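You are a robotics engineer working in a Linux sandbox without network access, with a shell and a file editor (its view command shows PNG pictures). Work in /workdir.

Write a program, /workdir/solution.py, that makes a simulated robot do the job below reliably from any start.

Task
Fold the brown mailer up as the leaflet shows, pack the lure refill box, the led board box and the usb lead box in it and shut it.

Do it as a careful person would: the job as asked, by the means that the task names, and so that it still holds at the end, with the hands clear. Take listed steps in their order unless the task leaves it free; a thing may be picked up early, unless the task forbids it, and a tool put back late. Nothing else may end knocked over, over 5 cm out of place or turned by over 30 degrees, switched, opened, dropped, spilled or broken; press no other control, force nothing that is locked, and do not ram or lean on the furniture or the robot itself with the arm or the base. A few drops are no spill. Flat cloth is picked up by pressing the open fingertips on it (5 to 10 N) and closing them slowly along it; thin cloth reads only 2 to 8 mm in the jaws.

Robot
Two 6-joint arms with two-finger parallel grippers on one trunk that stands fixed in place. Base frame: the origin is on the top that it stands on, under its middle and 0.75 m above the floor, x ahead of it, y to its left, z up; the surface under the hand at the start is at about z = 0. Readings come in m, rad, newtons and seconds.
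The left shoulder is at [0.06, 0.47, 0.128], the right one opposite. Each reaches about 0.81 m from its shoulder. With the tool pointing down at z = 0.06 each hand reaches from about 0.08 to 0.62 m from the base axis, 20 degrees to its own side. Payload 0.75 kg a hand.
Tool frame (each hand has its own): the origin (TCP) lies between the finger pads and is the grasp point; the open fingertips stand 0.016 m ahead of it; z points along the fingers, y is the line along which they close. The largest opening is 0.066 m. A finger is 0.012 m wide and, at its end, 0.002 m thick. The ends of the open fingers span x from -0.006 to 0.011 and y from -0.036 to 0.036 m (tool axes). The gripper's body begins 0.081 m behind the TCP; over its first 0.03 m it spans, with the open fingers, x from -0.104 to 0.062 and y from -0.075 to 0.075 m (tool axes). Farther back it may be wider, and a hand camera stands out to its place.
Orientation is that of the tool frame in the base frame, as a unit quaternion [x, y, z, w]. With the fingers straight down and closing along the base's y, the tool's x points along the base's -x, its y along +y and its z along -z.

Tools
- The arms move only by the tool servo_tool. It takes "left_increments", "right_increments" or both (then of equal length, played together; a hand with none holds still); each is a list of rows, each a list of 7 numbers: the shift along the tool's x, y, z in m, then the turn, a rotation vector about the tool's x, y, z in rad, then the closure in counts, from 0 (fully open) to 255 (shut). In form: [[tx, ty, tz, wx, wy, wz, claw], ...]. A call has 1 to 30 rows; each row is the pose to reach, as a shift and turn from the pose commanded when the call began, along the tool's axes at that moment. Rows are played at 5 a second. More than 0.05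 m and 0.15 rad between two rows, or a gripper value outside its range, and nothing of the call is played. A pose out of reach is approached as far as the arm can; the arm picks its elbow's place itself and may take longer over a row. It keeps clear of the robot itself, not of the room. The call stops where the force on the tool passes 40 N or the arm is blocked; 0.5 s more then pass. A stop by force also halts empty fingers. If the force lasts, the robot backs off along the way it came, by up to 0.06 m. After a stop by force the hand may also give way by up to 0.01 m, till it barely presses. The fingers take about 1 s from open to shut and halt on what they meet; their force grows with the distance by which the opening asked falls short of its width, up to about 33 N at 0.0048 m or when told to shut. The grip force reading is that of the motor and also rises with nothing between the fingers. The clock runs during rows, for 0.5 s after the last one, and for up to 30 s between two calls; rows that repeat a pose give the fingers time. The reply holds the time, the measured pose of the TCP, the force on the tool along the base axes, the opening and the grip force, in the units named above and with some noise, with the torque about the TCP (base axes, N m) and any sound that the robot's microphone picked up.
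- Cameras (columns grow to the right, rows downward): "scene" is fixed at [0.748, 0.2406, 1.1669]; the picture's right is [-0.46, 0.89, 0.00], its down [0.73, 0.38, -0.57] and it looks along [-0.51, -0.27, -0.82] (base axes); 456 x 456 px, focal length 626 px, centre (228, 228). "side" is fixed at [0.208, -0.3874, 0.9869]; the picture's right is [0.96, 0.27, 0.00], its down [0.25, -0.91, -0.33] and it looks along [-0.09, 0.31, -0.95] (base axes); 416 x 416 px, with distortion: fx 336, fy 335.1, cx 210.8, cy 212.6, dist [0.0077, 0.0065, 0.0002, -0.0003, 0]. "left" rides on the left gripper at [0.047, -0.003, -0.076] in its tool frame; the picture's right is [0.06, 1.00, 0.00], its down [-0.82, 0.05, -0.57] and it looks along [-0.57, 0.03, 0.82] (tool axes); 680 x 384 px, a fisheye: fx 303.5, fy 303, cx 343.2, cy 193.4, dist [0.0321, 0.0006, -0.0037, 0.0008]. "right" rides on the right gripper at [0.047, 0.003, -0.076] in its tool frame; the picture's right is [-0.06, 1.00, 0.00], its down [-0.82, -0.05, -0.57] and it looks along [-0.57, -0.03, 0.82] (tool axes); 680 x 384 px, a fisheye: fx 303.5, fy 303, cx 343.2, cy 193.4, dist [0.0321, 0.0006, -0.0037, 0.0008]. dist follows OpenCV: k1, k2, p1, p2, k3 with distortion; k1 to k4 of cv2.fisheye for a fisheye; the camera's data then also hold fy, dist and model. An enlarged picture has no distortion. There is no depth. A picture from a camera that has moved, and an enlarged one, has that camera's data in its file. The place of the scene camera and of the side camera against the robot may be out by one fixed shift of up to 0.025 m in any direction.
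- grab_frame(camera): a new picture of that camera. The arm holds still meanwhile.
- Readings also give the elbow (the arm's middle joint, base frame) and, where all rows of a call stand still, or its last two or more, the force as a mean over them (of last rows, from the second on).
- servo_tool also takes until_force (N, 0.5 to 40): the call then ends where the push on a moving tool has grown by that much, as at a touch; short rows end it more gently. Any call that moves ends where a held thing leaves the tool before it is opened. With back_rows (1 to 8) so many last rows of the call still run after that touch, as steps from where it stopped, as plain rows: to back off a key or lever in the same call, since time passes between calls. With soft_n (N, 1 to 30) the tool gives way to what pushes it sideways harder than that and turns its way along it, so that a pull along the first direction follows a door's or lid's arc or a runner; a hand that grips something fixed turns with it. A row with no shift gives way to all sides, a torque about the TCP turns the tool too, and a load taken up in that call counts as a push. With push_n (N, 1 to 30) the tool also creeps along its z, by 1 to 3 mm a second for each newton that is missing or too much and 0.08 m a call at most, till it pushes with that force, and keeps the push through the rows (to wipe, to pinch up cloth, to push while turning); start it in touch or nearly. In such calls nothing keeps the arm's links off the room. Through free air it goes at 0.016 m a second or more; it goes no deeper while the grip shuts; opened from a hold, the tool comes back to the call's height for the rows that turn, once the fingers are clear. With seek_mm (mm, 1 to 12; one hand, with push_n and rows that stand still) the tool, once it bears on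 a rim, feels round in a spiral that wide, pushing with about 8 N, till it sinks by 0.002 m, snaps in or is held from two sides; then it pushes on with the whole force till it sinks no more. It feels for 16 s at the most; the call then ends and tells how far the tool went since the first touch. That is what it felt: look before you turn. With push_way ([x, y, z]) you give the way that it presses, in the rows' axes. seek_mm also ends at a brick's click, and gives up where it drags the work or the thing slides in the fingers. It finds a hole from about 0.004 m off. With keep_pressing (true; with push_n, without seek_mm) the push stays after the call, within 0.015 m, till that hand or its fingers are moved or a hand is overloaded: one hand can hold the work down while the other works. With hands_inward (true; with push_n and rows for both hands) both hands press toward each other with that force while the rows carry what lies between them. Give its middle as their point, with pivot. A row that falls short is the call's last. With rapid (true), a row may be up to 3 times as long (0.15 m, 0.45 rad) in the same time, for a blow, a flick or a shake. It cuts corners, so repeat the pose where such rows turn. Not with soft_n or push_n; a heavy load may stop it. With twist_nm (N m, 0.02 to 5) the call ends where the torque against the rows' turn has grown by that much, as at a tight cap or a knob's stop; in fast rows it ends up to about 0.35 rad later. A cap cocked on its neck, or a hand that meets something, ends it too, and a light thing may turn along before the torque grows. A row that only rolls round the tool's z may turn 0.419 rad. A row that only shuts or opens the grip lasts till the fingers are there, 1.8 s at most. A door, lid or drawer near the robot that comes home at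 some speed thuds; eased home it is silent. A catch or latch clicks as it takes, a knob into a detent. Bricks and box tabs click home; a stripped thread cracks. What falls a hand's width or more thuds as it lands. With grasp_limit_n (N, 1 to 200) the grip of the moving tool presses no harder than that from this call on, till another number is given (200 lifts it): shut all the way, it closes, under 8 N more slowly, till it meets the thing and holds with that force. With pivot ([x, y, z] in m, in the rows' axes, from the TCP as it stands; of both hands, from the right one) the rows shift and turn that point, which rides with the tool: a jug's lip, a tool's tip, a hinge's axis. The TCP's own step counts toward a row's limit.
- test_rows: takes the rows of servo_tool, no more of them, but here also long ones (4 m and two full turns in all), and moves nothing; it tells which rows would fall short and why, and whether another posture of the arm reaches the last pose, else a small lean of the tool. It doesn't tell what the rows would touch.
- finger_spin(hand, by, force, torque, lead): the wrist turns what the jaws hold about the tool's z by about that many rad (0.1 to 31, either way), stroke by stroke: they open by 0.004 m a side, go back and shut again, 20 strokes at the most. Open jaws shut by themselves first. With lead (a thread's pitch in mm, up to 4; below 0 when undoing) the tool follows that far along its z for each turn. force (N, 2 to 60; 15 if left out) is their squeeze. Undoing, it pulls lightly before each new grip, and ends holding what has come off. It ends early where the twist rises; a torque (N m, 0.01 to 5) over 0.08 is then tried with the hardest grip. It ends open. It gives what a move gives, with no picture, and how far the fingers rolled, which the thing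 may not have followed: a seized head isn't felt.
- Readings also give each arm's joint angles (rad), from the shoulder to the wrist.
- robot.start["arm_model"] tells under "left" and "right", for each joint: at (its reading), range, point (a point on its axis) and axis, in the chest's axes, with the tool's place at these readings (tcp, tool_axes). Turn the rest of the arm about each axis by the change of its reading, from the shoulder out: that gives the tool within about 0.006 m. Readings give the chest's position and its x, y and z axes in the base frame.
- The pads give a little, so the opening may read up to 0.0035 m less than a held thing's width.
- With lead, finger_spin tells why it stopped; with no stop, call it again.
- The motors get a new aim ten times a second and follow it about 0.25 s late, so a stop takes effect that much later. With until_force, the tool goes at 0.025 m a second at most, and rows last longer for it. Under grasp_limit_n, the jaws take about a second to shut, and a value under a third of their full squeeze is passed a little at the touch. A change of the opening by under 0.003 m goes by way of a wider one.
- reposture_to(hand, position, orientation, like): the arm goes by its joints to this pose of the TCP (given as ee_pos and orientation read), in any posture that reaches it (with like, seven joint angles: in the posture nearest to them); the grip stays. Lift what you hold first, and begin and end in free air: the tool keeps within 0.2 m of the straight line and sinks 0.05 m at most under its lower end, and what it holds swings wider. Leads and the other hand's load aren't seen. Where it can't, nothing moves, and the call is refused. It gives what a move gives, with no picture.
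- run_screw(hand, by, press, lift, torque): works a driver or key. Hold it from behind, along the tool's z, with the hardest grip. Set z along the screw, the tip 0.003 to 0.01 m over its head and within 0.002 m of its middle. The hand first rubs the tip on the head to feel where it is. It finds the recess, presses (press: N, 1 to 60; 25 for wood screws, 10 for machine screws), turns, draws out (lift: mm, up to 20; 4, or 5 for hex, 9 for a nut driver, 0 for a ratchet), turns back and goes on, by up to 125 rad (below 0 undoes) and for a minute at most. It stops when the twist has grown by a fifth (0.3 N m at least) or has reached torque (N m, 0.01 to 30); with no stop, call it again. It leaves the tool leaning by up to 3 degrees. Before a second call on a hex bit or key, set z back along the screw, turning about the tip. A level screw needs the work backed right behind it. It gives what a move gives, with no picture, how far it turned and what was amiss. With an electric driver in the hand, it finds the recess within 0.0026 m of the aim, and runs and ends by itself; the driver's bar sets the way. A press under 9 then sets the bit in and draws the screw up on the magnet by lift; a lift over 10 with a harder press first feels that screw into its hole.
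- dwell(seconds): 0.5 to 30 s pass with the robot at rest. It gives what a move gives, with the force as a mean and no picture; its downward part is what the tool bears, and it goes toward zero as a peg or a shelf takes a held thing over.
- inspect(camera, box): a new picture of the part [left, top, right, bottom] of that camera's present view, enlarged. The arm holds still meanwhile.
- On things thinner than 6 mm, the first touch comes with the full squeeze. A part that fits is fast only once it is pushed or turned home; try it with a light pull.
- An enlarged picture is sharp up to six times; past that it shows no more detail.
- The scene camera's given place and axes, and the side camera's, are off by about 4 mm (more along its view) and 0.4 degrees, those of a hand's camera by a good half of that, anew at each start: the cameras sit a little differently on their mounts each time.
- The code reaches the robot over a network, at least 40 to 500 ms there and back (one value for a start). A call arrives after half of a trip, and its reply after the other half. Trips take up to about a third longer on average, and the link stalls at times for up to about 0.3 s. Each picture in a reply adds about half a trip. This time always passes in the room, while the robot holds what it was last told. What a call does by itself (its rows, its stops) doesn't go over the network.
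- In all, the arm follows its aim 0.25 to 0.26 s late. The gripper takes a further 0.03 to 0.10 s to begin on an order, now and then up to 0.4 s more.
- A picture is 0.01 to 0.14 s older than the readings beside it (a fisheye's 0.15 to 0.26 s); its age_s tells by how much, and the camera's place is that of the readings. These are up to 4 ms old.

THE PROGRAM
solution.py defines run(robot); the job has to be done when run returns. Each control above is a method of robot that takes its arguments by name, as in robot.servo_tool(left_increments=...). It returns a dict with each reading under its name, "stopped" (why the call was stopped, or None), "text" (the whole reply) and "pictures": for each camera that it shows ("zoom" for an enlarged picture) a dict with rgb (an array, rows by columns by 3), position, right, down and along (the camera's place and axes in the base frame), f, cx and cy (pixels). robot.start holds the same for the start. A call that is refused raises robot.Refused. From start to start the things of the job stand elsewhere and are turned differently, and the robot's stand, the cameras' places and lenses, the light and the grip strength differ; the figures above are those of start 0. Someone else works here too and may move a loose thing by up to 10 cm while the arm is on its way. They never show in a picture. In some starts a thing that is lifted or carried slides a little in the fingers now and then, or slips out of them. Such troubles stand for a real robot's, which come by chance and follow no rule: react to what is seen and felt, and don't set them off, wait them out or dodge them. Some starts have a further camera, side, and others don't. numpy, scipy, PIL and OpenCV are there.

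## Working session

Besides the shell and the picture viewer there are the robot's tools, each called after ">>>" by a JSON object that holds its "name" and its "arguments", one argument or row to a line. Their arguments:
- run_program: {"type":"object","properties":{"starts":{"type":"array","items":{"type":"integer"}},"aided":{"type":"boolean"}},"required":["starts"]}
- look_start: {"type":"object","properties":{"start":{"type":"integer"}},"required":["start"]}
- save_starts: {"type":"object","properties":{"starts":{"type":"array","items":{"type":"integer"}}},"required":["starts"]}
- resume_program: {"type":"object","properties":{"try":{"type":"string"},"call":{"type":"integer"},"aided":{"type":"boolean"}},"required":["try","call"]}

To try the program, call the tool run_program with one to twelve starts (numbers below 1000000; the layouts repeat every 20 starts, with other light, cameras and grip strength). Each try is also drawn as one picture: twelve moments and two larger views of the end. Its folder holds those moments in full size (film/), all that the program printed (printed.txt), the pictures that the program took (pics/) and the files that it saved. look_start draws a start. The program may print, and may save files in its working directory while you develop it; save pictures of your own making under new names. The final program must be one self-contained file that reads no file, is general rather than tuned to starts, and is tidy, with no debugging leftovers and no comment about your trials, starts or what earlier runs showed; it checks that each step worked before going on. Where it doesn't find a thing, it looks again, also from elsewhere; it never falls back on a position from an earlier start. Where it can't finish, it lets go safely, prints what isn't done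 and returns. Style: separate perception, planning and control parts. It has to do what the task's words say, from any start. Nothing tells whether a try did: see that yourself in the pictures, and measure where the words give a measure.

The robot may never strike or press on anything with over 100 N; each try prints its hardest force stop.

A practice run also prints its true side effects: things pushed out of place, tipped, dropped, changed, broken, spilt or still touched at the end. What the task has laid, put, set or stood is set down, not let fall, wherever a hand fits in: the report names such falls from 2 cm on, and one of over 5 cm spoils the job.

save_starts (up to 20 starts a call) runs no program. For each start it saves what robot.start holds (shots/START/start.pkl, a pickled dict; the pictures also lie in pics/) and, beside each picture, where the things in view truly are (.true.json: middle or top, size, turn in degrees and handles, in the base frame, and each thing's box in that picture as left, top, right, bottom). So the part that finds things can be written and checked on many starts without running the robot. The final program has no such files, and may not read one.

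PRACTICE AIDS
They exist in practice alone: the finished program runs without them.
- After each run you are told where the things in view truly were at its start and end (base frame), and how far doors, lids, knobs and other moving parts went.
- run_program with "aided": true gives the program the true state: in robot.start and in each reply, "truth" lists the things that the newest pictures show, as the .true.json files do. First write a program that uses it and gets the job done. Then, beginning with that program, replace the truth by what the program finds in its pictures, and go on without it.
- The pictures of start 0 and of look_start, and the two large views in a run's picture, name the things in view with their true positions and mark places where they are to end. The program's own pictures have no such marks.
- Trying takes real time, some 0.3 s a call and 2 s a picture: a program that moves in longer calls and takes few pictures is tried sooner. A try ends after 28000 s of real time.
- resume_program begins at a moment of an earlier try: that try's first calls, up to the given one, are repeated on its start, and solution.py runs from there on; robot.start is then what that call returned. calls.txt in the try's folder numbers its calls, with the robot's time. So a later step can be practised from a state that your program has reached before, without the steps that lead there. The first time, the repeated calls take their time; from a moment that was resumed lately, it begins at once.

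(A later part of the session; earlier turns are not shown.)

```bash
cd /workdir; cat src/e_strokes.py
```

```text
# ---- Strokes: what a hand does to the mailer, laid out in the mailer's own frame ----

TUCKED = 66
SIDE_WALL = ("outer", "top", "inner", "front ear", "back ear")
YIELDING = vec(*(2 if name[0] == "wing" else name in ("lid", "tuck") for name in NAMES))


class Shape:
    """The mailer folded in some way, in its own frame. A hand may brush the lid aside by so many millimetres."""

    def __init__(self, folds, place=np.eye(4), brush=0):
        self.folds, self.place, self.brush = folds, place, brush
        self.frames = Mailer(place, folds).frames()

    def degrees(self, name):
        return float(np.degrees(self.folds[name]))

    def but(self, changes):
        """The same with some creases at other angles, given in degrees."""
        return Shape({**self.folds, **{name: rad(angle) for name, angle in changes.items()}}, self.place, self.brush)

    def rocked(self, s, degrees):
        """The same tilted so that side s goes up, with its lowest point just off the table."""
        tilt = pose(turn(-s * rad(degrees) * Y))
        return Shape(self.folds, pose(p=(5 - apply(tilt, card_points(self.frames))[:, 2].min()) * Z) @ tilt, self.brush)

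    def toward(self, changes, count):
        """The shapes on the way from this one to those changes."""
        return [self.but({name: (1 - share) * self.degrees(name) + share * angle for name, angle in changes.items()})
                for share in np.linspace(0, 1, count)]

    def at(self, name, reach, along, depth=0.0):
        """Points given from a panel's hinge: toward its end, along the hinge, and off its middle plane (inward)."""
        panel = PANELS[name]
        return apply(self.frames[name], panel.hinge + scaled(reach, panel.outward) + scaled(along, panel.axis) + scaled(depth, Z))

    def way(self, name, direction):
        return self.frames[name][:3, :3] @ direction

    def cloud(self):
        """Points on the card and their panels; of what lies flat only a few, sunk out of the fingertips' way."""
        points = card_points(self.frames)
        raised = points[:, 2] > 6
        return (np.vstack([points[raised], points[~raised][::40] - 9 * Z]),
                np.append(CARD_PANELS[raised], CARD_PANELS[~raised][::40]))

    def behind(self, names, R, reach, along, opening=0.0, finger=0, gap=0.0):
        """Where a fingertip is when it just touches the first panel's outer face there, or its flank any of the panels."""
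        normal, spot = self.way(names[0], Z), self.at(names[0], reach, along, -CARD / 2)
        rim = np.vstack([apply(self.frames[name], EDGES.point[EDGES.panel == NAMES.index(name)] - CARD / 2 * Z) for name in names])
        local = ((rim - spot[..., None, :]) @ R + finger_end(opening, finger)[..., None, :]).astype(np.float32)
        depth = tip_extent(R, normal)
        for normals, offsets in list(zip(PIECE_NORMALS, piece_offsets(opening)))[:len(FINGERS):2]:
            slope = (normal @ R @ normals.T).astype(np.float32).T[..., None] + 1e-9
            passes = (offsets.astype(np.float32)[:, None, None] - np.moveaxis(local @ normals.T.astype(np.float32), -1, 0)) / slope
            enters, leaves = np.where(slope < 0, passes, -np.inf).max(0), np.where(slope > 0, passes, np.inf).min(0)
            depth = np.maximum(depth, np.where(enters < leaves, leaves, 0).max(-1))
        return spot - scaled(depth + gap, normal)


Phase = namedtuple("Phase", "leg shape opening force squeeze touching")


class Strokes:
    """Many ways to do one thing: the phases are common to all, the tool's poses differ."""

    MARGINS = vec(*[2] * len(FINGERS), *[8] * len(PALM))

    def __init__(self, touches, ways, costs, grip=(200, 200), wait=0, stride=9.0):
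        """grip limits the jaws' force as they take hold, and afterward; wait is how many seconds the crease is held.

        stride is how far the tool goes in one row while it folds.
        """
        self.touches, self.ways, self.costs = np.array([name in touches for name in NAMES]), ways, costs
        self.grip, self.wait, self.stride, self.hard = grip, wait, stride, False
        self.phases, self.poses, self.verdicts = [], [], {}

    def add(self, leg, shape, R, point, opening, finger=0, force=NO_FORCE, squeeze=0.0, touching=True):
        """A phase with the end of one finger's pad (finger -1 or 1, 0 for between both) at the point."""
        self.poses.append(stack_poses(R, point - (R @ finger_end(opening, finger)[..., None])[..., 0]))
        self.phases.append(Phase(leg, shape, opening, force, squeeze, touching))

    def tools(self):
        return np.stack(self.poses, 1)

    def openings(self):
        return vec(*(phase.opening for phase in self.phases))

    def strains(self):
        """For each phase, how bad a cramped arm is: it reads too much force, and is stopped in a hard push."""
        return vec(*(1.5 + 5 * (self.hard and phase.force.any()) for phase in self.phases))

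    def above_table(self):
        lows = np.min([hand_lows(tools, phase.opening) for tools, phase in zip(self.poses, self.phases)], 0)
        return (lows[:, :len(FINGERS)].min(1) > -2.5) & (lows[:, len(FINGERS):].min(1) > 8)

    def clears(self, index, cloud=None):
        """Whether the hand keeps off all card but what its fingers are to touch; while it holds, off the card in the cloud."""
        for i, (tool, phase) in list(enumerate(zip(self.tools[index], self.phases)))[::-1]:
            points, panels = cloud if cloud and i >= self.holding[0] else phase.shape.cloud
            gaps = hand_distances(tool, phase.opening, points) + phase.shape.brush * YIELDING[panels]
            if phase.touching:
                gaps[:len(FINGERS), self.touches[panels]] = np.inf
            if (gaps.min(1) < self.MARGINS).any():
                return False
        return True

    def sound(self, index):
        if index not in self.verdicts:
            self.verdicts[index] = self.above_table[index] and self.clears(index)
        return self.verdicts[index]

    def forearm_gap(self, balls):
        """How far the forearm, given by the arm's balls in each phase, stays from the card."""
        return min((cdist(phase.shape.cloud[0][::3], arm[6:]) - ARM_RADII[6:]).min() for arm, phase in zip(balls, self.phases))

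    def swept(self, count=None):
        """The card in all shapes that it takes during the first so many phases."""
        clouds = [shape.cloud for shape in {id(phase.shape): phase.shape for phase in self.phases[:count]}.values()]
        points, panels = (np.concatenate(part) for part in zip(*clouds))
        kept = np.unique(np.round(points / 7) @ vec(1, 1e3, 1e6), return_index=True)[1]
        return points[kept], panels[kept]

    def holding(self):
        """The phase in which a holding hand stays while the other works."""
        return [max(i for i, phase in enumerate(self.phases) if phase.leg in ("grip", "down", "shift"))]

    def shape_after(self, leg):
        return [phase.shape for phase in self.phases if phase.leg == leg][-1]

    def left_at(self, leg):
        """The shape in which the card comes to rest if the stroke is broken off in this leg."""
        first, reached = self.phases[0].shape, self.shape_after(leg)
        return first.but({name: max(settled(reached.degrees(name)), first.degrees(name)) for name in CREASES})

    def pressed(self, index, place):
        """Where the fingertips are while the hand presses down."""
        return [apply(place @ tool, finger_end(phase.opening, finger)) for tool, phase in zip(self.tools[index], self.phases)
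                if phase.force[2] < -8 for finger in SIDES]

    def keys(self, index, place, *legs):
        return [Key(place @ tool, phase.opening, place[:3, :3] @ phase.force, phase.squeeze)
                for tool, phase in zip(self.tools[index], self.phases) if phase.leg in legs]


def combinations(**options):
    """All combinations of the options, as a record array."""
    return np.rec.fromarrays([grid.ravel() for grid in np.meshgrid(*options.values())], names=list(options))


def finger_end(opening, finger):
    return vec(TIP_X, 0, TIP) + scaled(finger * opening / 2, Y)


def leaning(outward, out, aside, flip):
    """Tools that close along `outward` and lean that way by `out` and along the crease by `aside` degrees."""
    out, aside = rad(out), rad(aside)
    up = scaled(np.cos(aside), scaled(np.cos(out), Z) + scaled(np.sin(out), outward)) + scaled(np.sin(aside), np.cross(outward, Z))
    closing = scaled(flip, scaled(np.cos(out), outward) - scaled(np.sin(out), Z))
    return np.stack([np.cross(up, closing), closing, -up], -1)


def pointing(azimuth, lean, roll):
    """Tools whose hand leans toward the azimuth; all in degrees."""
    return spin(2, rad(azimuth)) @ spin(1, rad(lean)) @ spin(2, rad(roll)) @ np.diag([-1.0, 1, -1])


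def tip_extent(R, direction):
    """How far the shut fingers' end stands out from its middle in a direction."""
    return np.abs(direction @ R) @ vec(6, 2.3, 0)


def settled(degrees):
    """About where a crease comes to rest after being folded so far."""
    return max(0.62 * degrees - 8, 0)


def stand_on(strokes, shape, R, anvil, opening, height, press):
    """The phases in which the inner fingertip comes straight down on the card from a height."""
    inner = -strokes.ways.flip
    strokes.add("hover", shape, R, anvil + height * Z, opening, inner)
    strokes.add("near", shape, R, anvil + 4 * Z, opening, inner)
    strokes.add("set", shape, R, anvil, opening, inner, press / 5)
    strokes.add("set", shape, R, anvil, opening, inner, press)


def on_card(panel, ways, reach):
    """Where a fingertip stands on the flat card, so far from a panel's hinge."""
    return panel.hinge + scaled(ways.along, panel.axis) + reach * panel.outward + scaled(CARD / 2 + 6 * np.abs(np.sin(rad(ways.aside))), Z)


def pries(shape, tilt, press, inside):
    """Raise the flat front wall by an ear, which is gripped across: the inner fingertip drops into the slit behind it.

    That fingertip is set down so far inside the slit, with the hand tilted outward by some degrees.
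    As the slit clings to it, the other one levers it out in the end.
    """
    panel, press, slit, width, lean, lever = PANELS["front"], -press * Z, 3.8, 56.4, 50, 13
    ways = combinations(along=(-103, 103), aside=(-32, -20, -10, 0, 10, 20, 32), flip=(-1, 1))
    touches = ["front", "floor", *((part, s) for part in ("front ear", "outer") for s in SIDES)]
    strokes = Strokes(touches, ways, np.abs(np.abs(ways.aside) - 12) / 40, grip=(25, 21), stride=3)
    R, inner, rest = leaning(-Y, tilt, ways.aside, ways.flip), -ways.flip, settled(lean)

    def on_ear(wall, reach):
        return on_card(panel, ways, reach * np.cos(rad(wall))) + (reach * np.sin(rad(wall)) - 1) * Z

    def add(leg, wall, hand, point, opening, finger=inner, **more):
        strokes.add(leg, shape.but({"front": wall}), turn(panel.axis * rad(hand)) @ R, point, opening, finger, **more)

    stand_on(strokes, shape, R, on_card(panel, ways, slit - inside), OPEN, 16, press)
    for leg, angle in [("grip", 0)] * 4 + [("fold", angle) for angle in (1, 1.5, 2, 3, 5, *np.linspace(10, lean, 5))]:
        add(leg, angle, angle, on_ear(angle, slit), width, force=press, squeeze=14)
    for opening in (63, 63, lever):
        add("open", rest, lean, on_ear(lean, slit), opening, force=press / 4)
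    for hand, lift in ((rest, 0), (-10, 1), (-10, 5), (-5, 35)):
        add("leave", rest, hand, on_ear(rest, slit + lever) + lift * Z, lever, -inner)
    return strokes


def scissors(shape, name, places, lean, grip):
    """One fingertip stands on a raised panel's crease while the other grips its end; then the hand rolls over.

    A panel that already stands steeply slides up the finger as the jaws shut, till it is pinched.
    """
    panel, start, press = PANELS[name], shape.degrees(name), -15 * Z
    length, steep = panel.length, start > 32
    seat = max(length * np.cos(rad(start)) - 59.5, -0.8)
    after = shape.but({name: settled(lean + (78 if steep else start))})

    def span(lead):
        return max(length * (np.cos(rad(lead)) - 0.15 * np.sin(rad(lead))) - seat, 2)

    def add(leg, angle):
        lead = start + (90 - start) * steep * angle / lean
        turned, rolled = shape.but({name: lead + angle}), turn(panel.axis * rad(angle)) @ R
        point = anvil + 2.3 * np.sin(rad(angle)) * Z
        strokes.add(leg, turned, rolled, point, span(lead), inner, press, 12)
        return turned, rolled, point, span(lead)

    ways = combinations(along=places, aside=(-32, -16, 0, 16, 32), flip=(-1, 1))
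    strokes = Strokes([name, panel.parent], ways, np.abs(ways.aside) / 40, grip=(grip, grip), stride=9 if steep else 3)
    R, inner, anvil = leaning(panel.outward, 0, ways.aside, ways.flip), -ways.flip, on_card(panel, ways, seat)
    stand_on(strokes, shape, R, anvil, min(span(start) + 22, 65), 14 + length * np.sin(rad(start)), press)
    add("grip", 0)
    add("fold", lean / 3)
    add("fold", lean * 2 / 3)
    turned, R, point, opening = add("fold", lean)
    strokes.add("open", turned, R, point, opening, inner, press / 3)
    strokes.add("open", turned, R, point, OPEN, inner, press / 3)
    strokes.add("leave", after, R, point + 3 * Z, OPEN, inner)
    strokes.add("leave", after, R, point + 10 * Z - (50 if steep else 25) * R[..., 2], OPEN, inner)
    return strokes


def cracks(shape, name, places, angle):
    """Like a nutcracker: one fingertip stands well inside a raised wall, the other presses the wall down toward it."""
    panel, start, press, lean = PANELS[name], shape.degrees(name), -15 * Z, 32
    inside = min(58 - panel.length * np.cos(rad(start)), 44)
    ways = combinations(along=places, aside=(-32, -16, 0, 16, 32), flip=(-1, 1))
    strokes = Strokes([name, panel.parent], ways, np.abs(ways.aside) / 40, wait=10)
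    after = shape.but({name: settled(angle) + 2})

    def span(wall, hand):
        wall, between = rad(wall), rad(wall - hand)
        at_tip = (inside * np.sin(wall) + CARD / 2) / np.sin(between)
        at_end = inside * np.cos(rad(hand)) + panel.length * (np.cos(between) - 0.14 * np.sin(between))
        return min(max(at_tip, at_end), 65)

    def add(leg, shape, hand, opening, **more):
        strokes.add(leg, shape, leaning(panel.outward, -hand, ways.aside, ways.flip), anvil, opening, -ways.flip, **more)

    anvil = on_card(panel, ways, -inside)
    stand_on(strokes, shape, leaning(panel.outward, 0, ways.aside, ways.flip), anvil, 65, 77, press)
    for wall, hand in ((max(start, 85), lean / 2), (100, lean), (125, lean), (angle, lean)):
        add("fold", shape.but({name: wall}), hand, span(wall, hand), force=press, squeeze=3.0 * (wall > 100))
    add("open", shape.but({name: 125}), lean, span(125, lean), force=press / 2)
    add("open", after, lean, 65, force=press / 4)
    add("leave", after, 10, 65, force=press / 8)
< truncated lines 287-458 >
...("near", 6, 0), ("grip", -1.5, 0), ("leave", 10, 30)):
        strokes.add(leg, shape, R, tips + gap * Y - back * R[..., 2], OPEN, -np.sign(ways.swing) * ways.flip)
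    return strokes


def clasps(shape, name, angle, reaches, y, asides, wait, gives=0, upright=-90):
    """Fold a flap onto its panel: one finger pushes it round, the other goes behind the panel, and the jaws close on both.

    y tells where the fingertips are in the flat blank. The hand leans from the side toward the blank's end by one of the asides.
    reaches are the fingertip's first and last distance from the crease; the panel gives way by some millimetres at first.
    A panel that stands at less than `upright` degrees is brought up to that between the jaws.
    """
    s, parent = name[1], PANELS[name].parent
    start, rest = shape.degrees(name), settled(angle)
    ways = combinations(aside=asides, swing=(0, 14, 28), flip=(-1, 1))
    strokes = Strokes([name, parent], ways, np.abs(ways.aside - asides[1]) / 80 + 0.6 * (ways.aside > 80) + ways.swing / 60, wait=wait)
    square = leaning(s * X, 90, -s * np.sign(y) * ways.aside, ways.flip)
    low, high = shape.degrees(parent), max(shape.degrees(parent), upright)

    def add(leg, folded, gap=0.0, back=0.0):
        now = shape.but({name: folded, parent: np.interp(folded, (45, 120), (low, high)) if leg == "fold" else (low + high) / 2 if leg == "back" else low})
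        off = np.interp(folded, (30, 120, 160), (22, 6, -2)) + ways.swing * ramp(folded, 90, 0)
        R = shape.but({parent: high}).way(parent, square @ spin(0, ways.flip * rad(off)))
        reach = np.interp(folded, (30, 120), reaches)
        tip = now.behind([name], R, reach, -s * y, gap=gap) if folded < 125 else now.at(name, reach, -s * y, -CARD / 2)
        tip = tip + (leg == "fold") * gives * ramp(folded, 110, 30) * shape.way(parent, Z)
        height = reach * np.sin(rad(folded)) + CARD
        opening = min(ramp(folded, 25, 60) * (height + 24 * ramp(folded, 140, 100) + gap), OPEN)
        strokes.add(leg, now, R, tip - back * R[..., 2], opening, -ways.flip, squeeze=1.5 * (folded > 125), touching=not gap)

    add("hover", start, 9, 40)
    add("near", start, 9)
    for folded in (15, 30, 45, 60, 80, 100, 120, 140):
        if folded > start + 5:
            add("fold", folded)
    add("fold", angle)
    for folded in (140, 120):
        add("back", folded)
    add("back", rest, 8)
    add("leave", rest, 10, 40)
    return strokes


def lid_angle(shape):
    """How far the lid has come down from upright, in degrees."""
    return shape.degrees("back") + shape.degrees("lid") - 90


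def closes(shape, extra):
    """Bring the lid down with one fingertip, while the other bends the tuck flap and leads it in behind the front wall.

    The first fingertip then presses the lid home.
    """
    ways = combinations(along=(-30, 0, 30), aside=(-30, -15, 0, 15, 30), flip=(-1, 1))
    strokes = Strokes(["tuck", "lid", "front"], ways, np.abs(ways.aside) / 50 + np.abs(ways.along) / 100, wait=20, stride=7)
    first, bent, span = lid_angle(shape), shape.degrees("tuck"), 44

    def add(leg, lid, tuck, lean, name, reach, opening, pushes=(0, 0), gap=0.0):
        now, R = shape.but({"lid": lid + 90 - shape.degrees("back"), "tuck": tuck}), leaning(-Y, lean, ways.aside, ways.flip)
        tip = now.at(name, reach, ways.along, -CARD / 2) + scaled(6 * np.abs(np.sin(rad(ways.aside))) + gap, Z)
        force = pushes[0] * now.way("lid", Z) + pushes[1] * now.way("tuck", Z)
        strokes.add(leg, now, R, tip, opening, ways.flip if name == "tuck" else -ways.flip, force)

    def lead(leg, lid, tuck, reach=33, **more):
        both_touch = lid - np.degrees(np.arccos((reach * np.sin(rad(tuck)) + CARD / 2) / span))
        add(leg, lid, tuck, max(both_touch, -12), "tuck", reach, span, **more)

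    def press(leg, lid, lean, **more):
        add(leg, lid, 92, lean, "lid", 64, 60, **more)

    if first < TUCKED:
        lead("hover", first, bent, gap=45)
        lead("near", first, bent, gap=9)
        for lid, tuck, pushes in ((first + 8, 65, (0, 2)), (25, 88, (1, 3)), (36, 92, (2, 3)), (46, 104, (2, 4))):
            lead("fold", min(max(lid, first + 4), 52), max(tuck, bent + 15), pushes=pushes)
        for lid, tuck, reach in ((55, 117, 33), (64, 118, 32), (71, 114, 29)):
            lead("fold", lid, tuck + extra, reach, pushes=(4, 6))
        press("fold", 73, 2, pushes=(3, 0))
    else:
        press("hover", first, -8, gap=35)
        press("near", first, -8, gap=6)
    for lid, lean, push in ((83, -6, 5), (91, -8, 10 + extra / 2)):
        if lid > first:
            press("fold", lid, lean, pushes=(push, 0))
    press("open", 90, -8, gap=4)
    press("leave", 90, -8, gap=50)
    return strokes


GRASPS = combinations(aside=range(14, 39, 3), flip=(-1, 1))


def picks(parcel, grasps):
    """Lift a small box by its long sides, or stand the fingertips on it to drag it; laid out in that box's frame."""
    strokes = Strokes([], grasps, np.abs(grasps.aside - 20) / 20 + (grasps.flip < 0), grip=(15, 15))
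    R, tips = leaning(X, 0, grasps.aside, grasps.flip), 5 * Z
    for leg, back, ahead in (("hover", 85, 32), ("near", 28, 0), ("set", 0, 0)):
        strokes.add(leg, None, R, tips + R @ vec(ahead, 0, -back), OPEN)
    for leg, back in (("grip", 0), ("leave", 85)):
        strokes.add(leg, None, R, tips - back * R[..., 2], parcel.size[0], squeeze=OPEN)
    for leg, height, push in (("over", 12, 0), ("press", 0, 11)):
        strokes.add(leg, None, R, scaled(parcel.size[2] + tip_extent(R, Z) + height, Z), 24, force=-push * Z)
    return strokes


def elbow_room(parcel, place, neighbours, support):
    """Where a box has to be dragged for the open fingers to fit between it and its neighbours; None if they do, or nowhere."""
    def gap(shift, spots):
        points = apply(place, spots + shift)
        return min((box_gap(apply(inverse(at), points)[:, :2], other.size[:2] / 2).min() for other, at in neighbours), default=np.inf)

    fingers, rim = vec(*((s * x, y, 0) for s in SIDES for x in (34, 40) for y in (-10, 10))), rim_spots(parcel.size[:2] / 2, 0, 0, 6)
    if gap(0, fingers) > 4:
        return None
    for reach in (32, 45, 60):
        shifts = [shift for shift in reach * spin(2, rad(np.arange(0, 360, 15))) @ X
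                  if min(gap(shift / 2, rim), gap(shift, rim)) > min(gap(0, rim), 2) - 2
                  and abs(support((place @ pose(p=shift + 12 * unit(shift)))[None])[0] - place[2, 3]) < 1]
        best = max(shifts, key=lambda shift: gap(shift, fingers), default=None)
        if best is not None and gap(best, fingers) > 14:
            return place @ pose(p=best)
    return None


def stows(shape, parcel, level, grasps):
    """Set a small box down in the middle of the mailer, which is filled up to a level. The lid may give way a little."""
    strokes = Strokes([], grasps, np.zeros(len(grasps)))
    R, tips = leaning(X, 0, grasps.aside, grasps.flip), vec(0, 4, level + 5)
    shape, above = shape.but({"lid": 83 - shape.degrees("back")}), WALL + 28 - level
    for leg, height in (("hover", above), ("near", 10), ("set", -1.5)):
        strokes.add(leg, shape, R, tips + height * Z, parcel.size[0], squeeze=OPEN)
    for leg, height in (("open", 0), ("leave", above)):
        strokes.add(leg, shape, R, tips + height * Z, OPEN)
    return strokes


# ---- Which arm plays which stroke, and where the mailer has to stand for it ----

class Choice(namedtuple("Choice", "cost side strokes index joints")):
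    def keys(self, place, *legs):
        return self.strokes.keys(self.index, place, *legs)


Plan = namedtuple("Plan", "cost work hold")


def comfort(q, strains):
    """The cost of playing each row of postures, where a cramped one weighs by its strain; infinite where the arm cannot."""
    room = joint_room(q).min(-1)
    smooth = np.abs(np.diff(q, axis=-2)).max((-1, -2), initial=0) < 1.3
    cramped = (strains * ramp(q[..., 2], 2.2, 2.6)).max(-1)
    return np.where((room > 0) & smooth, 2 * ramp(room, 0.45, 0) ** 2 + ramp(q[..., 4].min(-1), 0.8, 0.2) + cramped, np.inf)


def surcharged(choices, surcharge):
    """Choices that come sorted by cost, sorted anew with a surcharge that is worked out only as far as needed."""
    waiting = []
    for count, choice in enumerate(choices):
        while waiting and waiting[0][0] <= choice.cost:
            yield heapq.heappop(waiting)[2]
        if np.isfinite(cost := choice.cost + surcharge(choice)):
            heapq.heappush(waiting, (cost, count, choice._replace(cost=cost)))
    yield from (entry[2] for entry in sorted(waiting))


class Step:
    """The strokes that would do one step, and the holds of which the other hand has to take one."""

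    def __init__(self, strokes, holds=None, sides=tuple(SHOULDERS)):
        self.strokes, self.holds, self.sides = strokes, holds, sides
        self.held = len(list(itertools.takewhile(lambda phase: phase.leg != "finish", strokes.phases)))
        self.swept = strokes.swept()
        first = strokes.phases[0].shape.frames
        moves = [any(np.abs(phase.shape.frames[name] - first[name]).max() > 0.01 for phase in strokes.phases) for name in NAMES]
        self.moving = self.swept[0][np.array(moves if any(moves) else strokes.touches)[self.swept[1]] & (self.swept[0][:, 2] > 0)]
        if holds and any(phase.leg == "rock" for phase in holds.phases):
            points = holds.shape_after("rock").cloud[0]
            self.moving = np.vstack([self.moving, points[points[:, 2] > 0]])
        while_held = strokes.swept(self.held)
        self.hold_clears = functools.cache(lambda index: holds.above_table[index] and holds.clears(index, while_held))

    def pairings(self):
        """The holding hand's phases, each with those of the working hand that go with it."""
        legs = [phase.leg for phase in self.strokes.phases[:self.held]]
        meanwhile = {"rock": ("hover", "near"), "down": ("near",)}
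        last = self.holds.holding[0]
        return [(last, np.array(legs) != "")] + [(i, np.isin(legs, meanwhile[phase.leg]))
                                                 for i, phase in enumerate(self.holds.phases[:last]) if phase.leg in meanwhile]

    def varied(self, rng, amount):
        """The same with the costs shuffled a little, so that what has failed isn't simply repeated."""
        for strokes in filter(None, (self.strokes, self.holds)):
            strokes.costs = strokes.costs + amount * (rng.random(len(strokes.ways)) - 0.3)
        return self

    @staticmethod
    def playable(strokes, chain, place):
        indices = np.flatnonzero(strokes.above_table)
        q = chain.joints(place @ strokes.tools[indices])
        costs = comfort(q, strokes.strains) + strokes.costs[indices]
        for i in np.argsort(costs)[:np.isfinite(costs).sum()]:
            yield Choice(costs[i], chain.side, strokes, indices[i], q[i])

    def room_left(self, room, places):
        """How far the moving card stays from the fixed things, and the fingertips from the table's rim."""
        tips = self.strokes.tools[0] @ vec(0, 0, TIP, 1)
        spots = np.vstack([PANELS["floor"].outline, tips[tips[:, 2] < 12, :2]])
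        return np.minimum(room.card_gap(places, self.moving), room.support(places, spots) + 20)

    def choose(self, chains, room, place, margin=0):
        """The best stroke and arm for it with the mailer at this place, and a hold that keeps out of its way."""
        def usable(choices, sound):
            def surcharge(choice):
                chain, strokes = chains[choice.side], choice.strokes
                if not (room.bears(strokes.pressed(choice.index, place), margin) and sound(choice.index)
                        and room.arm_gap(chain, choice.joints, strokes.openings, coarse=True).min() > 10 + margin):
                    return np.inf
                return 1.5 * ramp(strokes.forearm_gap(apply(inverse(place), chain.spheres(choice.joints))), margin / 2, -25)

            return surcharged(choices, surcharge)

        if self.room_left(room, place[None])[0] < -3:
            return None
        options = heapq.merge(*(self.playable(self.strokes, chains[side], place) for side in self.sides), key=lambda c: c.cost)
        grips, best = {}, None
        for work in itertools.islice(usable(options, self.strokes.sound), 10):
            if self.holds is None:
                return Plan(work.cost, work, None)
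            if best and work.cost > best.work.cost + 0.3:
                break
            other = OTHER[work.side]
            if other not in grips:
                grips[other] = usable(self.playable(self.holds, chains[other], place), self.hold_clears)
            grips[other], holds = itertools.tee(grips[other])
            body = Body(chains[work.side], work.joints[:self.held], self.strokes.openings[:self.held])
            for hold in itertools.islice(holds, 120):
                if best and work.cost + hold.cost > best.cost:
                    break
                if all(body.gaps(Body(chains[other], hold.joints[[i]], self.holds.openings[i]))[meanwhile].min() > 26 + margin
                       for i, meanwhile in self.pairings):
                    best = Plan(work.cost + hold.cost, work, hold)
        return best

    def promise(self, chains, places):
        """For many places at once, about what the step would cost there if only the arms' reach counted."""
        def least(strokes, good, phases):
            if strokes is None:
                return dict.fromkeys(chains, 0)
            order = np.random.default_rng(0).permutation(np.flatnonzero(strokes.above_table))
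            picked = list(itertools.islice(filter(good, order), 30))
            tools, strains, costs = strokes.tools[picked][:, phases], strokes.strains[phases, None], strokes.costs[picked]
            return {side: np.concatenate([
                (comfort(chain.joints(part[:, None, None] @ tools)[..., None, :], strains).max(-1) + costs).min(-1, initial=np.inf)
                for part in np.array_split(places, len(places) // 200 + 1)]) for side, chain in chains.items()}

        last = max(i for i, phase in enumerate(self.strokes.phases) if phase.leg in ("fold", "finish", "set"))
        works, holds = least(self.strokes, self.strokes.sound, [1, (1 + last) // 2, last]), least(self.holds, self.hold_clears, [2])
        return np.min([works[side] + holds[OTHER[side]] for side in self.sides], 0)


class Stowing(Step):
    """A step for the arm that has to fetch a box first, for which it needs room beside the mailer."""

    def __init__(self, strokes, side, source):
        super().__init__(strokes, sides=[side])
        self.source = source

    def room_left(self, room, places):
        spots = (np.linalg.inv(places) @ self.source)[:, :2, 3]
        needed = np.where(self.swept[0][::5, 2] > WALL + 10, 150, 75)
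        return (cdist(spots, self.swept[0][::5, :2]) - needed).min(1)
```

```bash
cd /workdir; cat lg; grep -n "pack, \|== usb\|== led\|== lure" runs/063_start66/printed.txt | head -12; awk '/pack, led board/{f=1} f' runs/063_start66/printed.txt | grep -v hardest | cut -c1-200 | head -130
```

```text
#!/bin/bash
# lg RUN START [from-pattern]
grep -v "^  File\|^    [a-z~^]* *[~^]\|^    [a-rt-z]\|^    self\|^Traceback" runs/$1_start$2/out.txt | sed -n "/${3:-.}/,\$p" | cut -c1-${W:-170}
```

```bash
cd /workdir; sed -n 287,460p src/e_strokes.py
```

```text
    anvil = anvil + 75 * Z
    add("leave", after, 10, 65)
    return strokes


def pinches(shape, name, places, course, asides=range(-45, 46, 15), thickness=CARD):
    """Pinch a panel's end and lead it through a course of legs, shapes and forces."""
    panel, depth, wide = PANELS[name], 23 - thickness, thickness + 23
    ways = combinations(along=places, aside=asides, flip=(-1, 1))
    strokes = Strokes([name] if thickness == CARD else [(part, name[1]) for part in SIDE_WALL], ways, np.abs(ways.aside) / 60)
    held, grasp = leaning(panel.outward, 90, ways.aside, ways.flip), (name, panel.length - depth, ways.along, (thickness - CARD) / 2)
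    R, spot = shape.way(name, held), shape.at(*grasp)
    strokes.add("hover", shape, R, spot - scaled(depth - 2 + 26 / np.cos(rad(ways.aside)), R[..., 2]), wide, touching=False)
    strokes.add("near", shape, R, spot, wide)
    for leg, led, force in [("grip", shape, NO_FORCE), *course]:
        R, spot = led.way(name, held), led.at(*grasp)
        strokes.add(leg, led, R, spot, thickness, force=force, squeeze=9)
    strokes.add("open", led, R, spot, wide + 10)
    strokes.add("leave", led, R, spot - 45 * R[..., 2], wide + 10)
    return strokes


def then_straddle(strokes, shape, push):
    """Go on from pinches of the front wall: the outer finger stays against it, and the inner comes down on the floor."""
    del strokes.phases[-2:], strokes.poses[-2:]
    ways = strokes.ways
    R, anvil = leaning(-Y, 0, ways.aside, ways.flip), on_card(PANELS["front"], ways, -61)
    for leg, ahead, height, share in (("shift", 4, 40, 0), ("shift", 1, 8, 0), ("shift", 0, 0, 0.3), ("shift", 0, 0, 1),
                                      ("leave", 3, 5, 0), ("leave", 14, 40, 0), ("leave", 14, 80, 0)):
        strokes.add(leg, shape, R, anvil - ahead * Y - scaled(height / -R[:, 2, 2], R[..., 2]), OPEN, -ways.flip, -share * push * Z)
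    return strokes


def slip_under(strokes, shape, R, tip, aside):
    """The phases in which the shut fingers come down beside flat card, and go in under it once it is rocked up."""
    strokes.add("hover", shape, R, tip + 1.25 * aside + 20 * Z, 0, touching=False)
    strokes.add("near", shape, R, tip + aside, 0, touching=False)


def pushes(shape, crease, angle, names, spots, leans, wait=0, lifted=None, follows=(0, 0.25, 0.5), gives=0, rest=None, push=0):
    """Fold a crease to an angle by pushing on the first of the named panels from behind with the shut fingers.

    spots gives the fingertips' place on the panel (reach, along) for angles of the crease.
    Where the panel lies flat, lifted is the shape in which it rests on the fingers at first.
    The hand turns along with the panel by one of the shares in follows; the panel's parent gives by some degrees.
    Over the last stretch the arm adds a push of so many newtons.
    """
    first, name, parent = lifted or shape, names[0], PANELS[crease].parent
    start, hinge = first.degrees(crease), shape.way(crease, PANELS[crease].axis)
    way, after = first.toward({crease: angle}, 8), shape.but({crease: rest or max(settled(angle - 6), start)})
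    if gives:
        way = [pushed.but({parent: min(shape.degrees(parent), 85) + gives * np.cos(pushed.folds[crease])}) for pushed in way]
        after = after.but({parent: min(shape.degrees(parent), 76)})
    ways = combinations(azimuth=range(0, 360, 15), lean=leans, roll=range(0, 360, 45), follow=follows, rise=(0, 20)[:1 + bool(gives)])

    def turned(pushed):
        share = (pushed.degrees(crease) - start) / (angle - start)
        follow = Rotation.from_rotvec(scaled(ways.follow * share * rad(angle - start), hinge)).as_matrix()
        return follow @ pointing(ways.azimuth, ways.lean - ways.rise * max(share, 0) ** 2, ways.roll)

    def spot(pushed):
        return [np.interp(pushed.degrees(crease), list(spots), part) for part in zip(*spots.values())]

    fingers = np.array([turned(pushed)[..., 2] for pushed in way])
    facing = np.array([z @ pushed.way(name, Z) for z, pushed in zip(fingers, way)])
    outward = np.sign(spot(first)[1]) * shape.way(name, PANELS[name].axis)
    from_side = fingers[0] @ outward < -0.45 if len(names) > 1 else True
    apt = from_side & (facing.min(0) > (-0.45 if len(names) > 1 else -0.3)) & (facing[-1] > -0.25) & (fingers.max(0)[:, 2] < -0.2)
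    ways, facing = ways[apt], facing[[0, -1]][:, apt]
    strokes = Strokes([*names, crease], ways, ways.lean / 200 + ways.follow / 4 + 0.5 * ramp(facing, 0.2, -0.45).sum(0), wait=wait)

    def tips(pushed, gap=0.0):
        return turned(pushed), pushed.behind(names, turned(pushed), *spot(pushed), gap=gap)

    def add(leg, pushed, gap=0.0, back=0.0):
        R, tip = tips(pushed, gap)
        force = push * ramp(pushed.degrees(crease), angle - 30, angle) * pushed.way(name, Z)
        strokes.add(leg, pushed, R, tip - back * R[..., 2], 0, force=force, touching=not gap)

    if lifted:
        slip_under(strokes, shape, *tips(lifted), 24 * outward + 28 * Y)
        add("near", lifted)
    else:
        add("hover", shape, 9, 35)
        add("near", shape, 9)
    for pushed in way[1:]:
        add("fold", pushed)
    for pushed in way[-2::-1]:
        if pushed.folds[crease] > after.folds[crease]:
            add("back", pushed)
    add("back", after, 12)
    add("leave", after, 14, 35)
    return strokes


def rolls(shape, s, lifted=None):
    """Raise a side wall and roll its inner wall in: one finger pushes the inner wall round, the other backs the outer.

    The push comes close to the inner wall's root, so that the top strip's crease gives first and the strip caps the ears.
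    """
    outer, top, inner, ears = ("outer", s), ("top", s), ("inner", s), [("front ear", s), ("back ear", s)]
    first = lifted or shape
    start, bent = first.degrees(outer), first.degrees(top) + first.degrees(inner)
    ways = combinations(along=(-24, -12, 0, 12, 24), aside=(-30, -20, -10, 0, 10, 20, 30), flip=(-1, 1))
    strokes = Strokes([outer, top, inner, *ears], ways, np.abs(ways.aside) / 50 + np.abs(ways.along) / 100)

    def tips(raised, rolled, lean, reach, gap=0.0):
        strip = np.interp(rolled, (bent, max(bent + 1, 102)), (first.degrees(top), 90))
        now = shape.but({outer: raised, top: strip, inner: rolled - strip, **dict.fromkeys(ears if raised > 80 else (), 90)})
        R = leaning(s * X, lean, ways.aside, ways.flip)
        tip, outward = now.behind([inner], R, reach, ways.along, gap=gap), now.way(inner, s * X)
        return now, R, tip + scaled(np.maximum(tip_extent(R, Z) + 4 - tip[:, 2], 0) / max(outward[2], 0.3), outward)

    def add(leg, raised, rolled, lean, reach, opening=None, gap=0.0, back=0.0):
        now, R, tip = tips(raised, rolled, lean, reach, gap)
        if opening is None:
            opening = min((OUTER_X + 2.5 - np.median(s * tip[:, 0])) / np.cos(rad(lean)), OPEN)
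        strokes.add(leg, now, R, tip - back * R[..., 2], opening, -ways.flip, touching=not gap)
        return now, R

    reach = np.interp(start + bent, (35, 70), (42, 34))
    if lifted:
        slip_under(strokes, shape, *tips(start, bent, 46, reach)[1:], 32 * s * X)
        add("near", start, bent, 46, reach, 0)
    else:
        add("hover", start, bent, 46, reach, 0, gap=4, back=30)
        add("near", start, bent, 46, reach, 0, gap=4)
    for raised, opening in zip(np.linspace(start, 90, 6)[1:], (0, 0, 15, 40, 55)):
        add("raise", raised, bent + 6, 48 - raised / 12, 40 - raised / 5.5, opening)
    for rolled, opening in zip(np.linspace(bent + 6, max(bent + 12, 98), 4)[1:], (55, 50, None)):
        add("fold", 90, rolled, 42 - rolled / 12, 24, opening)
    add("fold", 90, 112, 24, 28)
    add("finish", 90, 130, 15, 36)
    add("finish", 90, 146, 7, 45)
    done = add("finish", 90, 159, 0, 51)[0].but({top: 90, inner: 90})
    middle = done.at(outer, 14, ways.along, (TOP_X - INNER_X) / -2)

    def clamp(leg, lean, opening, shift=NO_FORCE, **more):
        strokes.add(leg, done, leaning(s * X, lean, ways.aside, ways.flip), middle + shift, opening, **more)

    for leg, lean, push in (("clamp", 0, 0), ("latch", 3, 0), ("latch", -10, 10), ("latch", -3, 4)):
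        clamp(leg, lean, 10, force=-push * Z, squeeze=10)
    clamp("ease", 0, 15)
    clamp("open", 0, 30)
    clamp("open", 0, OPEN, 14 * s * X + 12 * Z)
    clamp("leave", 0, OPEN, 14 * s * X + 69 * Z)
    return strokes


def presses(shape, xs, ys, push=16.0, leans=(0, 16, 32, 46), turns=range(0, 360, 45), level=CARD, opening=0, leg="grip"):
    """Hold the mailer by pressing the fingertips on card that lies flat, or on top of a side wall."""
    ways = combinations(x=xs, y=ys, azimuth=range(0, 360, 30), lean=leans, roll=(0, 180) if opening else turns)
    ways = ways[(ways.lean > 0) | (ways.azimuth == 0) | bool(opening)]
    strokes = Strokes([(part, s) for part in SIDE_WALL for s in SIDES] * (level > CARD), ways, ways.lean / 80)
    R = pointing(ways.azimuth, ways.lean, ways.roll)
    tip = np.column_stack([ways.x, ways.y, level + tip_extent(R, Z)])
    strokes.add("hover", shape, R, tip + 12 * Z - 25 * R[..., 2], opening)
    strokes.add("near", shape, R, tip + 5 * Z, opening)
    strokes.add("set", shape, R, tip, opening, force=-push / 5 * Z)
    strokes.add(leg, shape, R, tip, opening, force=-push * Z)
    strokes.add("leave", shape, R, tip + 5 * Z, opening)
    strokes.add("leave", shape, R, tip + 12 * Z - 25 * R[..., 2], opening)
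    return strokes


def backstops(shape):
    """Keep the mailer from sliding back by standing the open fingertips against its back wall; one of them, if the hand is swung aside."""
    ways = combinations(x=(-24, 0, 24), lean=(44, 50, 56), swing=(-40, -20, 0, 20, 40), flip=(-1, 1))
    strokes = Strokes(["back"], ways, np.abs(ways.x) / 100 + np.abs(ways.swing) / 80 + 0.3 * (ways.swing != 0))
    R = spin(2, rad(ways.swing)) @ leaning(X, 0, -ways.lean, ways.flip)
    tips = shape.at("back", 45, ways.x, -CARD / 2) + scaled(tip_extent(R, Y), Y)
    for leg, gap, back in (("hover", 10, 30), ("near", 6, 0), ("grip", -1.5, 0), ("leave", 10, 30)):
        strokes.add(leg, shape, R, tips + gap * Y - back * R[..., 2], OPEN, -np.sign(ways.swing) * ways.flip)
    return strokes
```

```bash
cd /workdir; ls runs/063_start66 | head; awk '/led board box/{f=1} f' runs/063_start66/out.txt | grep -v hardest | cut -c1-220 | awk '/pack/{g=1} g' | head -120
```

```text
calls.txt
f358.png
f386.png
f695.png
film
film.png
o102.pkl
o105.pkl
o112.pkl
o114.pkl
 plan ('pack', 'led board box') 0.0 L:asi=20,fli=1 0s
  [367] fetch L:asi=20,fli=1 None op 65.6 true None
  locate led board box [100.5 196.5 -32.7] 12.0 calls 7 true None
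 plan ('pack', 'led board box') 0.0 L:asi=20,fli=1 0s
  [380] fetch L:asi=20,fli=1 [ 98.9 195.4 -32.4] op 49.1 true None
  [383] glance sh0.81 mv [ 0.1 -0.2 -0. ]
[384] down l tip [ 0.7  4.  23.8] err [0.7 1.6 1.9] F [-0.  0.  6.] op 49.1
    snap 386 
  shows 0.99 [  0.6   4.8 179.3] true None
== led board box call 387 t=783 cpu=77 @17:33:33 
  locate usb lead box [254.3 104.6 147.6] 12.0 calls 7 true None
 plan ('pack', 'usb lead box') 0.0 L:asi=20,fli=1 0s
  locate usb lead box [262.7 112.3 -31.3] 12.0 calls 2 true None
 plan ('pack', 'usb lead box') 0.0 L:asi=20,fli=1 0s
   anchor 404 left [ -1.34   1.26 -17.83]
  [410] fetch L:asi=20,fli=1 [261.6 112.1 -30.4] op 41.1 true None
   anchor 415 left [-1.56  1.09 -5.21]
  locate usb lead box [ 249.7   19.5 -168.1] 0.0 calls 8 true None
 slide L:alo=40,asi=0,fli=1 [186.6 -85.9 148.1] -> [ 166.6 -105.9  158.1] 2
  [422] glance sh0.78 mv [-2.1  0.  -0.1]
[424] set+grip l tip [-41.3 -55.7  40.7] err [ 0.4  0.4 -2.7] F [ 0. -0. -1.] op 1.7
  [428] glance sh0.87 mv [ 0.7 -0.9 -0.5] FW~1
 plan ('pack', 'usb lead box') 0.0 R:asi=20,fli=1 2s
  [431] fetch R:asi=20,fli=1 None op 65.9 true None
  locate usb lead box [251.   20.2  12.4] 0.0 calls 7 true None
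 plan ('pack', 'usb lead box') 0.0 R:asi=20,fli=1 0s
  [440] fetch R:asi=20,fli=1 None op 65.9 true None
  locate usb lead box [251.   20.   12.1] 0.0 calls 7 true None
 plan ('pack', 'usb lead box') 0.0 R:asi=20,fli=1 0s
  [449] fetch R:asi=20,fli=1 None op 65.9 true None
  locate usb lead box [251.1  19.9  12. ] 0.0 calls 7 true None
 plan ('pack', 'usb lead box') 0.0 R:asi=20,fli=1 0s
  [458] fetch R:asi=20,fli=1 None op 65.9 true None
  locate usb lead box [ 251.    20.2 -167.8] 0.0 calls 7 true None
 plan ('pack', 'usb lead box') 0.0 R:asi=20,fli=1 0s
  [467] fetch R:asi=20,fli=1 None op 65.9 true None
  locate usb lead box [250.9  20.   12.2] 0.0 calls 7 true None
 plan ('pack', 'usb lead box') 0.0 R:asi=20,fli=1 0s
  [476] fetch R:asi=20,fli=1 None op 65.9 true None
Held up: the usb lead box cannot be packed.
  [481] seen sh0.89 mv [ 0.7 -0.4  0.3] s[-1,-1,4]
  locate usb lead box [ 248.5   22.7 -168.5] 0.0 calls 2 true None
 plan ('pack', 'usb lead box') 0.0 R:asi=20,fli=1 0s
  [485] fetch R:asi=20,fli=1 None op 65.9 true None
  locate usb lead box [ 251.3   19.8 -168. ] 0.0 calls 7 true None
 plan ('pack', 'usb lead box') 0.0 R:asi=20,fli=1 0s
  [494] fetch R:asi=20,fli=1 None op 65.9 true None
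  locate usb lead box [ 251.2   20.1 -167.9] 0.0 calls 7 true None
 plan ('pack', 'usb lead box') 0.0 R:asi=20,fli=1 0s
  [503] fetch R:asi=20,fli=1 None op 65.9 true None
  locate usb lead box [251.4  19.6  12.1] 0.0 calls 7 true None
 plan ('pack', 'usb lead box') 0.0 R:asi=20,fli=1 0s
  [512] fetch R:asi=20,fli=1 None op 65.9 true None
  locate usb lead box [251.   20.1  12. ] 0.0 calls 7 true None
 plan ('pack', 'usb lead box') 0.0 R:asi=20,fli=1 0s
  [521] fetch R:asi=20,fli=1 None op 65.9 true None
  locate usb lead box [250.9  20.1  12. ] 0.0 calls 7 true None
 plan ('pack', 'usb lead box') 0.0 R:asi=20,fli=1 0s
  [530] fetch R:asi=20,fli=1 None op 65.9 true None
  locate usb lead box [251.4  19.5  12.2] 0.0 calls 7 true None
 plan ('pack', 'usb lead box') 0.0 R:asi=20,fli=1 0s
  [539] fetch R:asi=20,fli=1 None op 65.9 true None
  locate usb lead box [251.   20.   12.2] 0.0 calls 7 true None
 plan ('pack', 'usb lead box') 0.0 R:asi=20,fli=1 0s
  [548] fetch R:asi=20,fli=1 None op 65.9 true None
Held up: the usb lead box cannot be packed.
  [553] seen sh0.88 mv [-0.1 -0.2 -0. ] s[-1,-1,4]
  locate usb lead box [ 248.3   22.8 -167.9] 0.0 calls 2 true None
 plan ('pack', 'usb lead box') 0.0 R:asi=20,fli=1 0s
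  [557] fetch R:asi=20,fli=1 None op 65.9 true None
  locate usb lead box [250.9  20.2  12.1] 0.0 calls 7 true None
 plan ('pack', 'usb lead box') 0.0 R:asi=20,fli=1 0s
  [566] fetch R:asi=20,fli=1 None op 65.9 true None
  locate usb lead box [252.6  19.7  10.3] 0.0 calls 7 true None
 plan ('pack', 'usb lead box') 0.0 R:asi=20,fli=1 0s
  [575] fetch R:asi=20,fli=1 None op 65.9 true None
  locate usb lead box [252.7  19.7  10.7] 0.0 calls 7 true None
 plan ('pack', 'usb lead box') 0.0 R:asi=20,fli=1 0s
  [584] fetch R:asi=20,fli=1 None op 65.9 true None
  locate usb lead box [ 250.9   20.3 -167.9] 0.0 calls 7 true None
 plan ('pack', 'usb lead box') 0.0 R:asi=20,fli=1 0s
  [593] fetch R:asi=20,fli=1 None op 65.9 true None
  locate usb lead box [252.6  19.8  10.4] 0.0 calls 7 true None
 plan ('pack', 'usb lead box') 0.0 R:asi=20,fli=1 0s
  [602] fetch R:asi=20,fli=1 None op 65.9 true None
  locate usb lead box [250.9  20.1  12.4] 0.0 calls 7 true None
 plan ('pack', 'usb lead box') 0.0 R:asi=20,fli=1 0s
  [611] fetch R:asi=20,fli=1 None op 65.9 true None
  locate usb lead box [250.8  20.3  11.9] 0.0 calls 7 true None
 plan ('pack', 'usb lead box') 0.0 R:asi=20,fli=1 0s
  [620] fetch R:asi=20,fli=1 None op 65.9 true None
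Held up: the usb lead box cannot be packed.
  [625] seen sh0.88 mv [-0.  0. -0.] s[-1,-1,4]
  locate usb lead box [ 248.5   22.6 -168.5] 0.0 calls 2 true None
 plan ('pack', 'usb lead box') 0.0 R:asi=20,fli=1 0s
  [629] fetch R:asi=20,fli=1 None op 65.9 true None
  locate usb lead box [250.9  20.3  12. ] 0.0 calls 7 true None
 plan ('pack', 'usb lead box') 0.0 R:asi=20,fli=1 0s
  [638] fetch R:asi=20,fli=1 None op 65.9 true None
  locate usb lead box [250.8  20.3  12.3] 0.0 calls 7 true None
 plan ('pack', 'usb lead box') 0.0 R:asi=20,fli=1 0s
  [647] fetch R:asi=20,fli=1 None op 65.9 true None
  locate usb lead box [250.8  20.3  12. ] 0.0 calls 7 true None
 plan ('pack', 'usb lead box') 0.0 R:asi=20,fli=1 0s
  [656] fetch R:asi=20,fli=1 None op 65.9 true None
  locate usb lead box [ 250.9   20.3 -167.8] 0.0 calls 7 true None
 plan ('pack', 'usb lead box') 0.0 R:asi=20,fli=1 0s
  [665] fetch R:asi=20,fli=1 None op 65.9 true None
  locate usb lead box [250.9  20.1  12. ] 0.0 calls 7 true None
 plan ('pack', 'usb lead box') 0.0 R:asi=20,fli=1 0s
  [674] fetch R:asi=20,fli=1 None op 65.9 true None
  locate usb lead box [250.8  20.3  12.2] 0.0 calls 7 true None
 plan ('pack', 'usb lead box') 0.0 R:asi=20,fli=1 0s
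  [683] fetch R:asi=20,fli=1 None op 65.9 true None
  locate usb lead box [ 251.    20.2 -168.1] 0.0 calls 7 true None
 plan ('pack', 'usb lead box') 0.0 R:asi=20,fli=1 0s
  [692] fetch R:asi=20,fli=1 None op 65.9 true None
Held up: the usb lead box cannot be packed.
Not done: pack the usb lead box; shut the mailer.
    snap 695 
```

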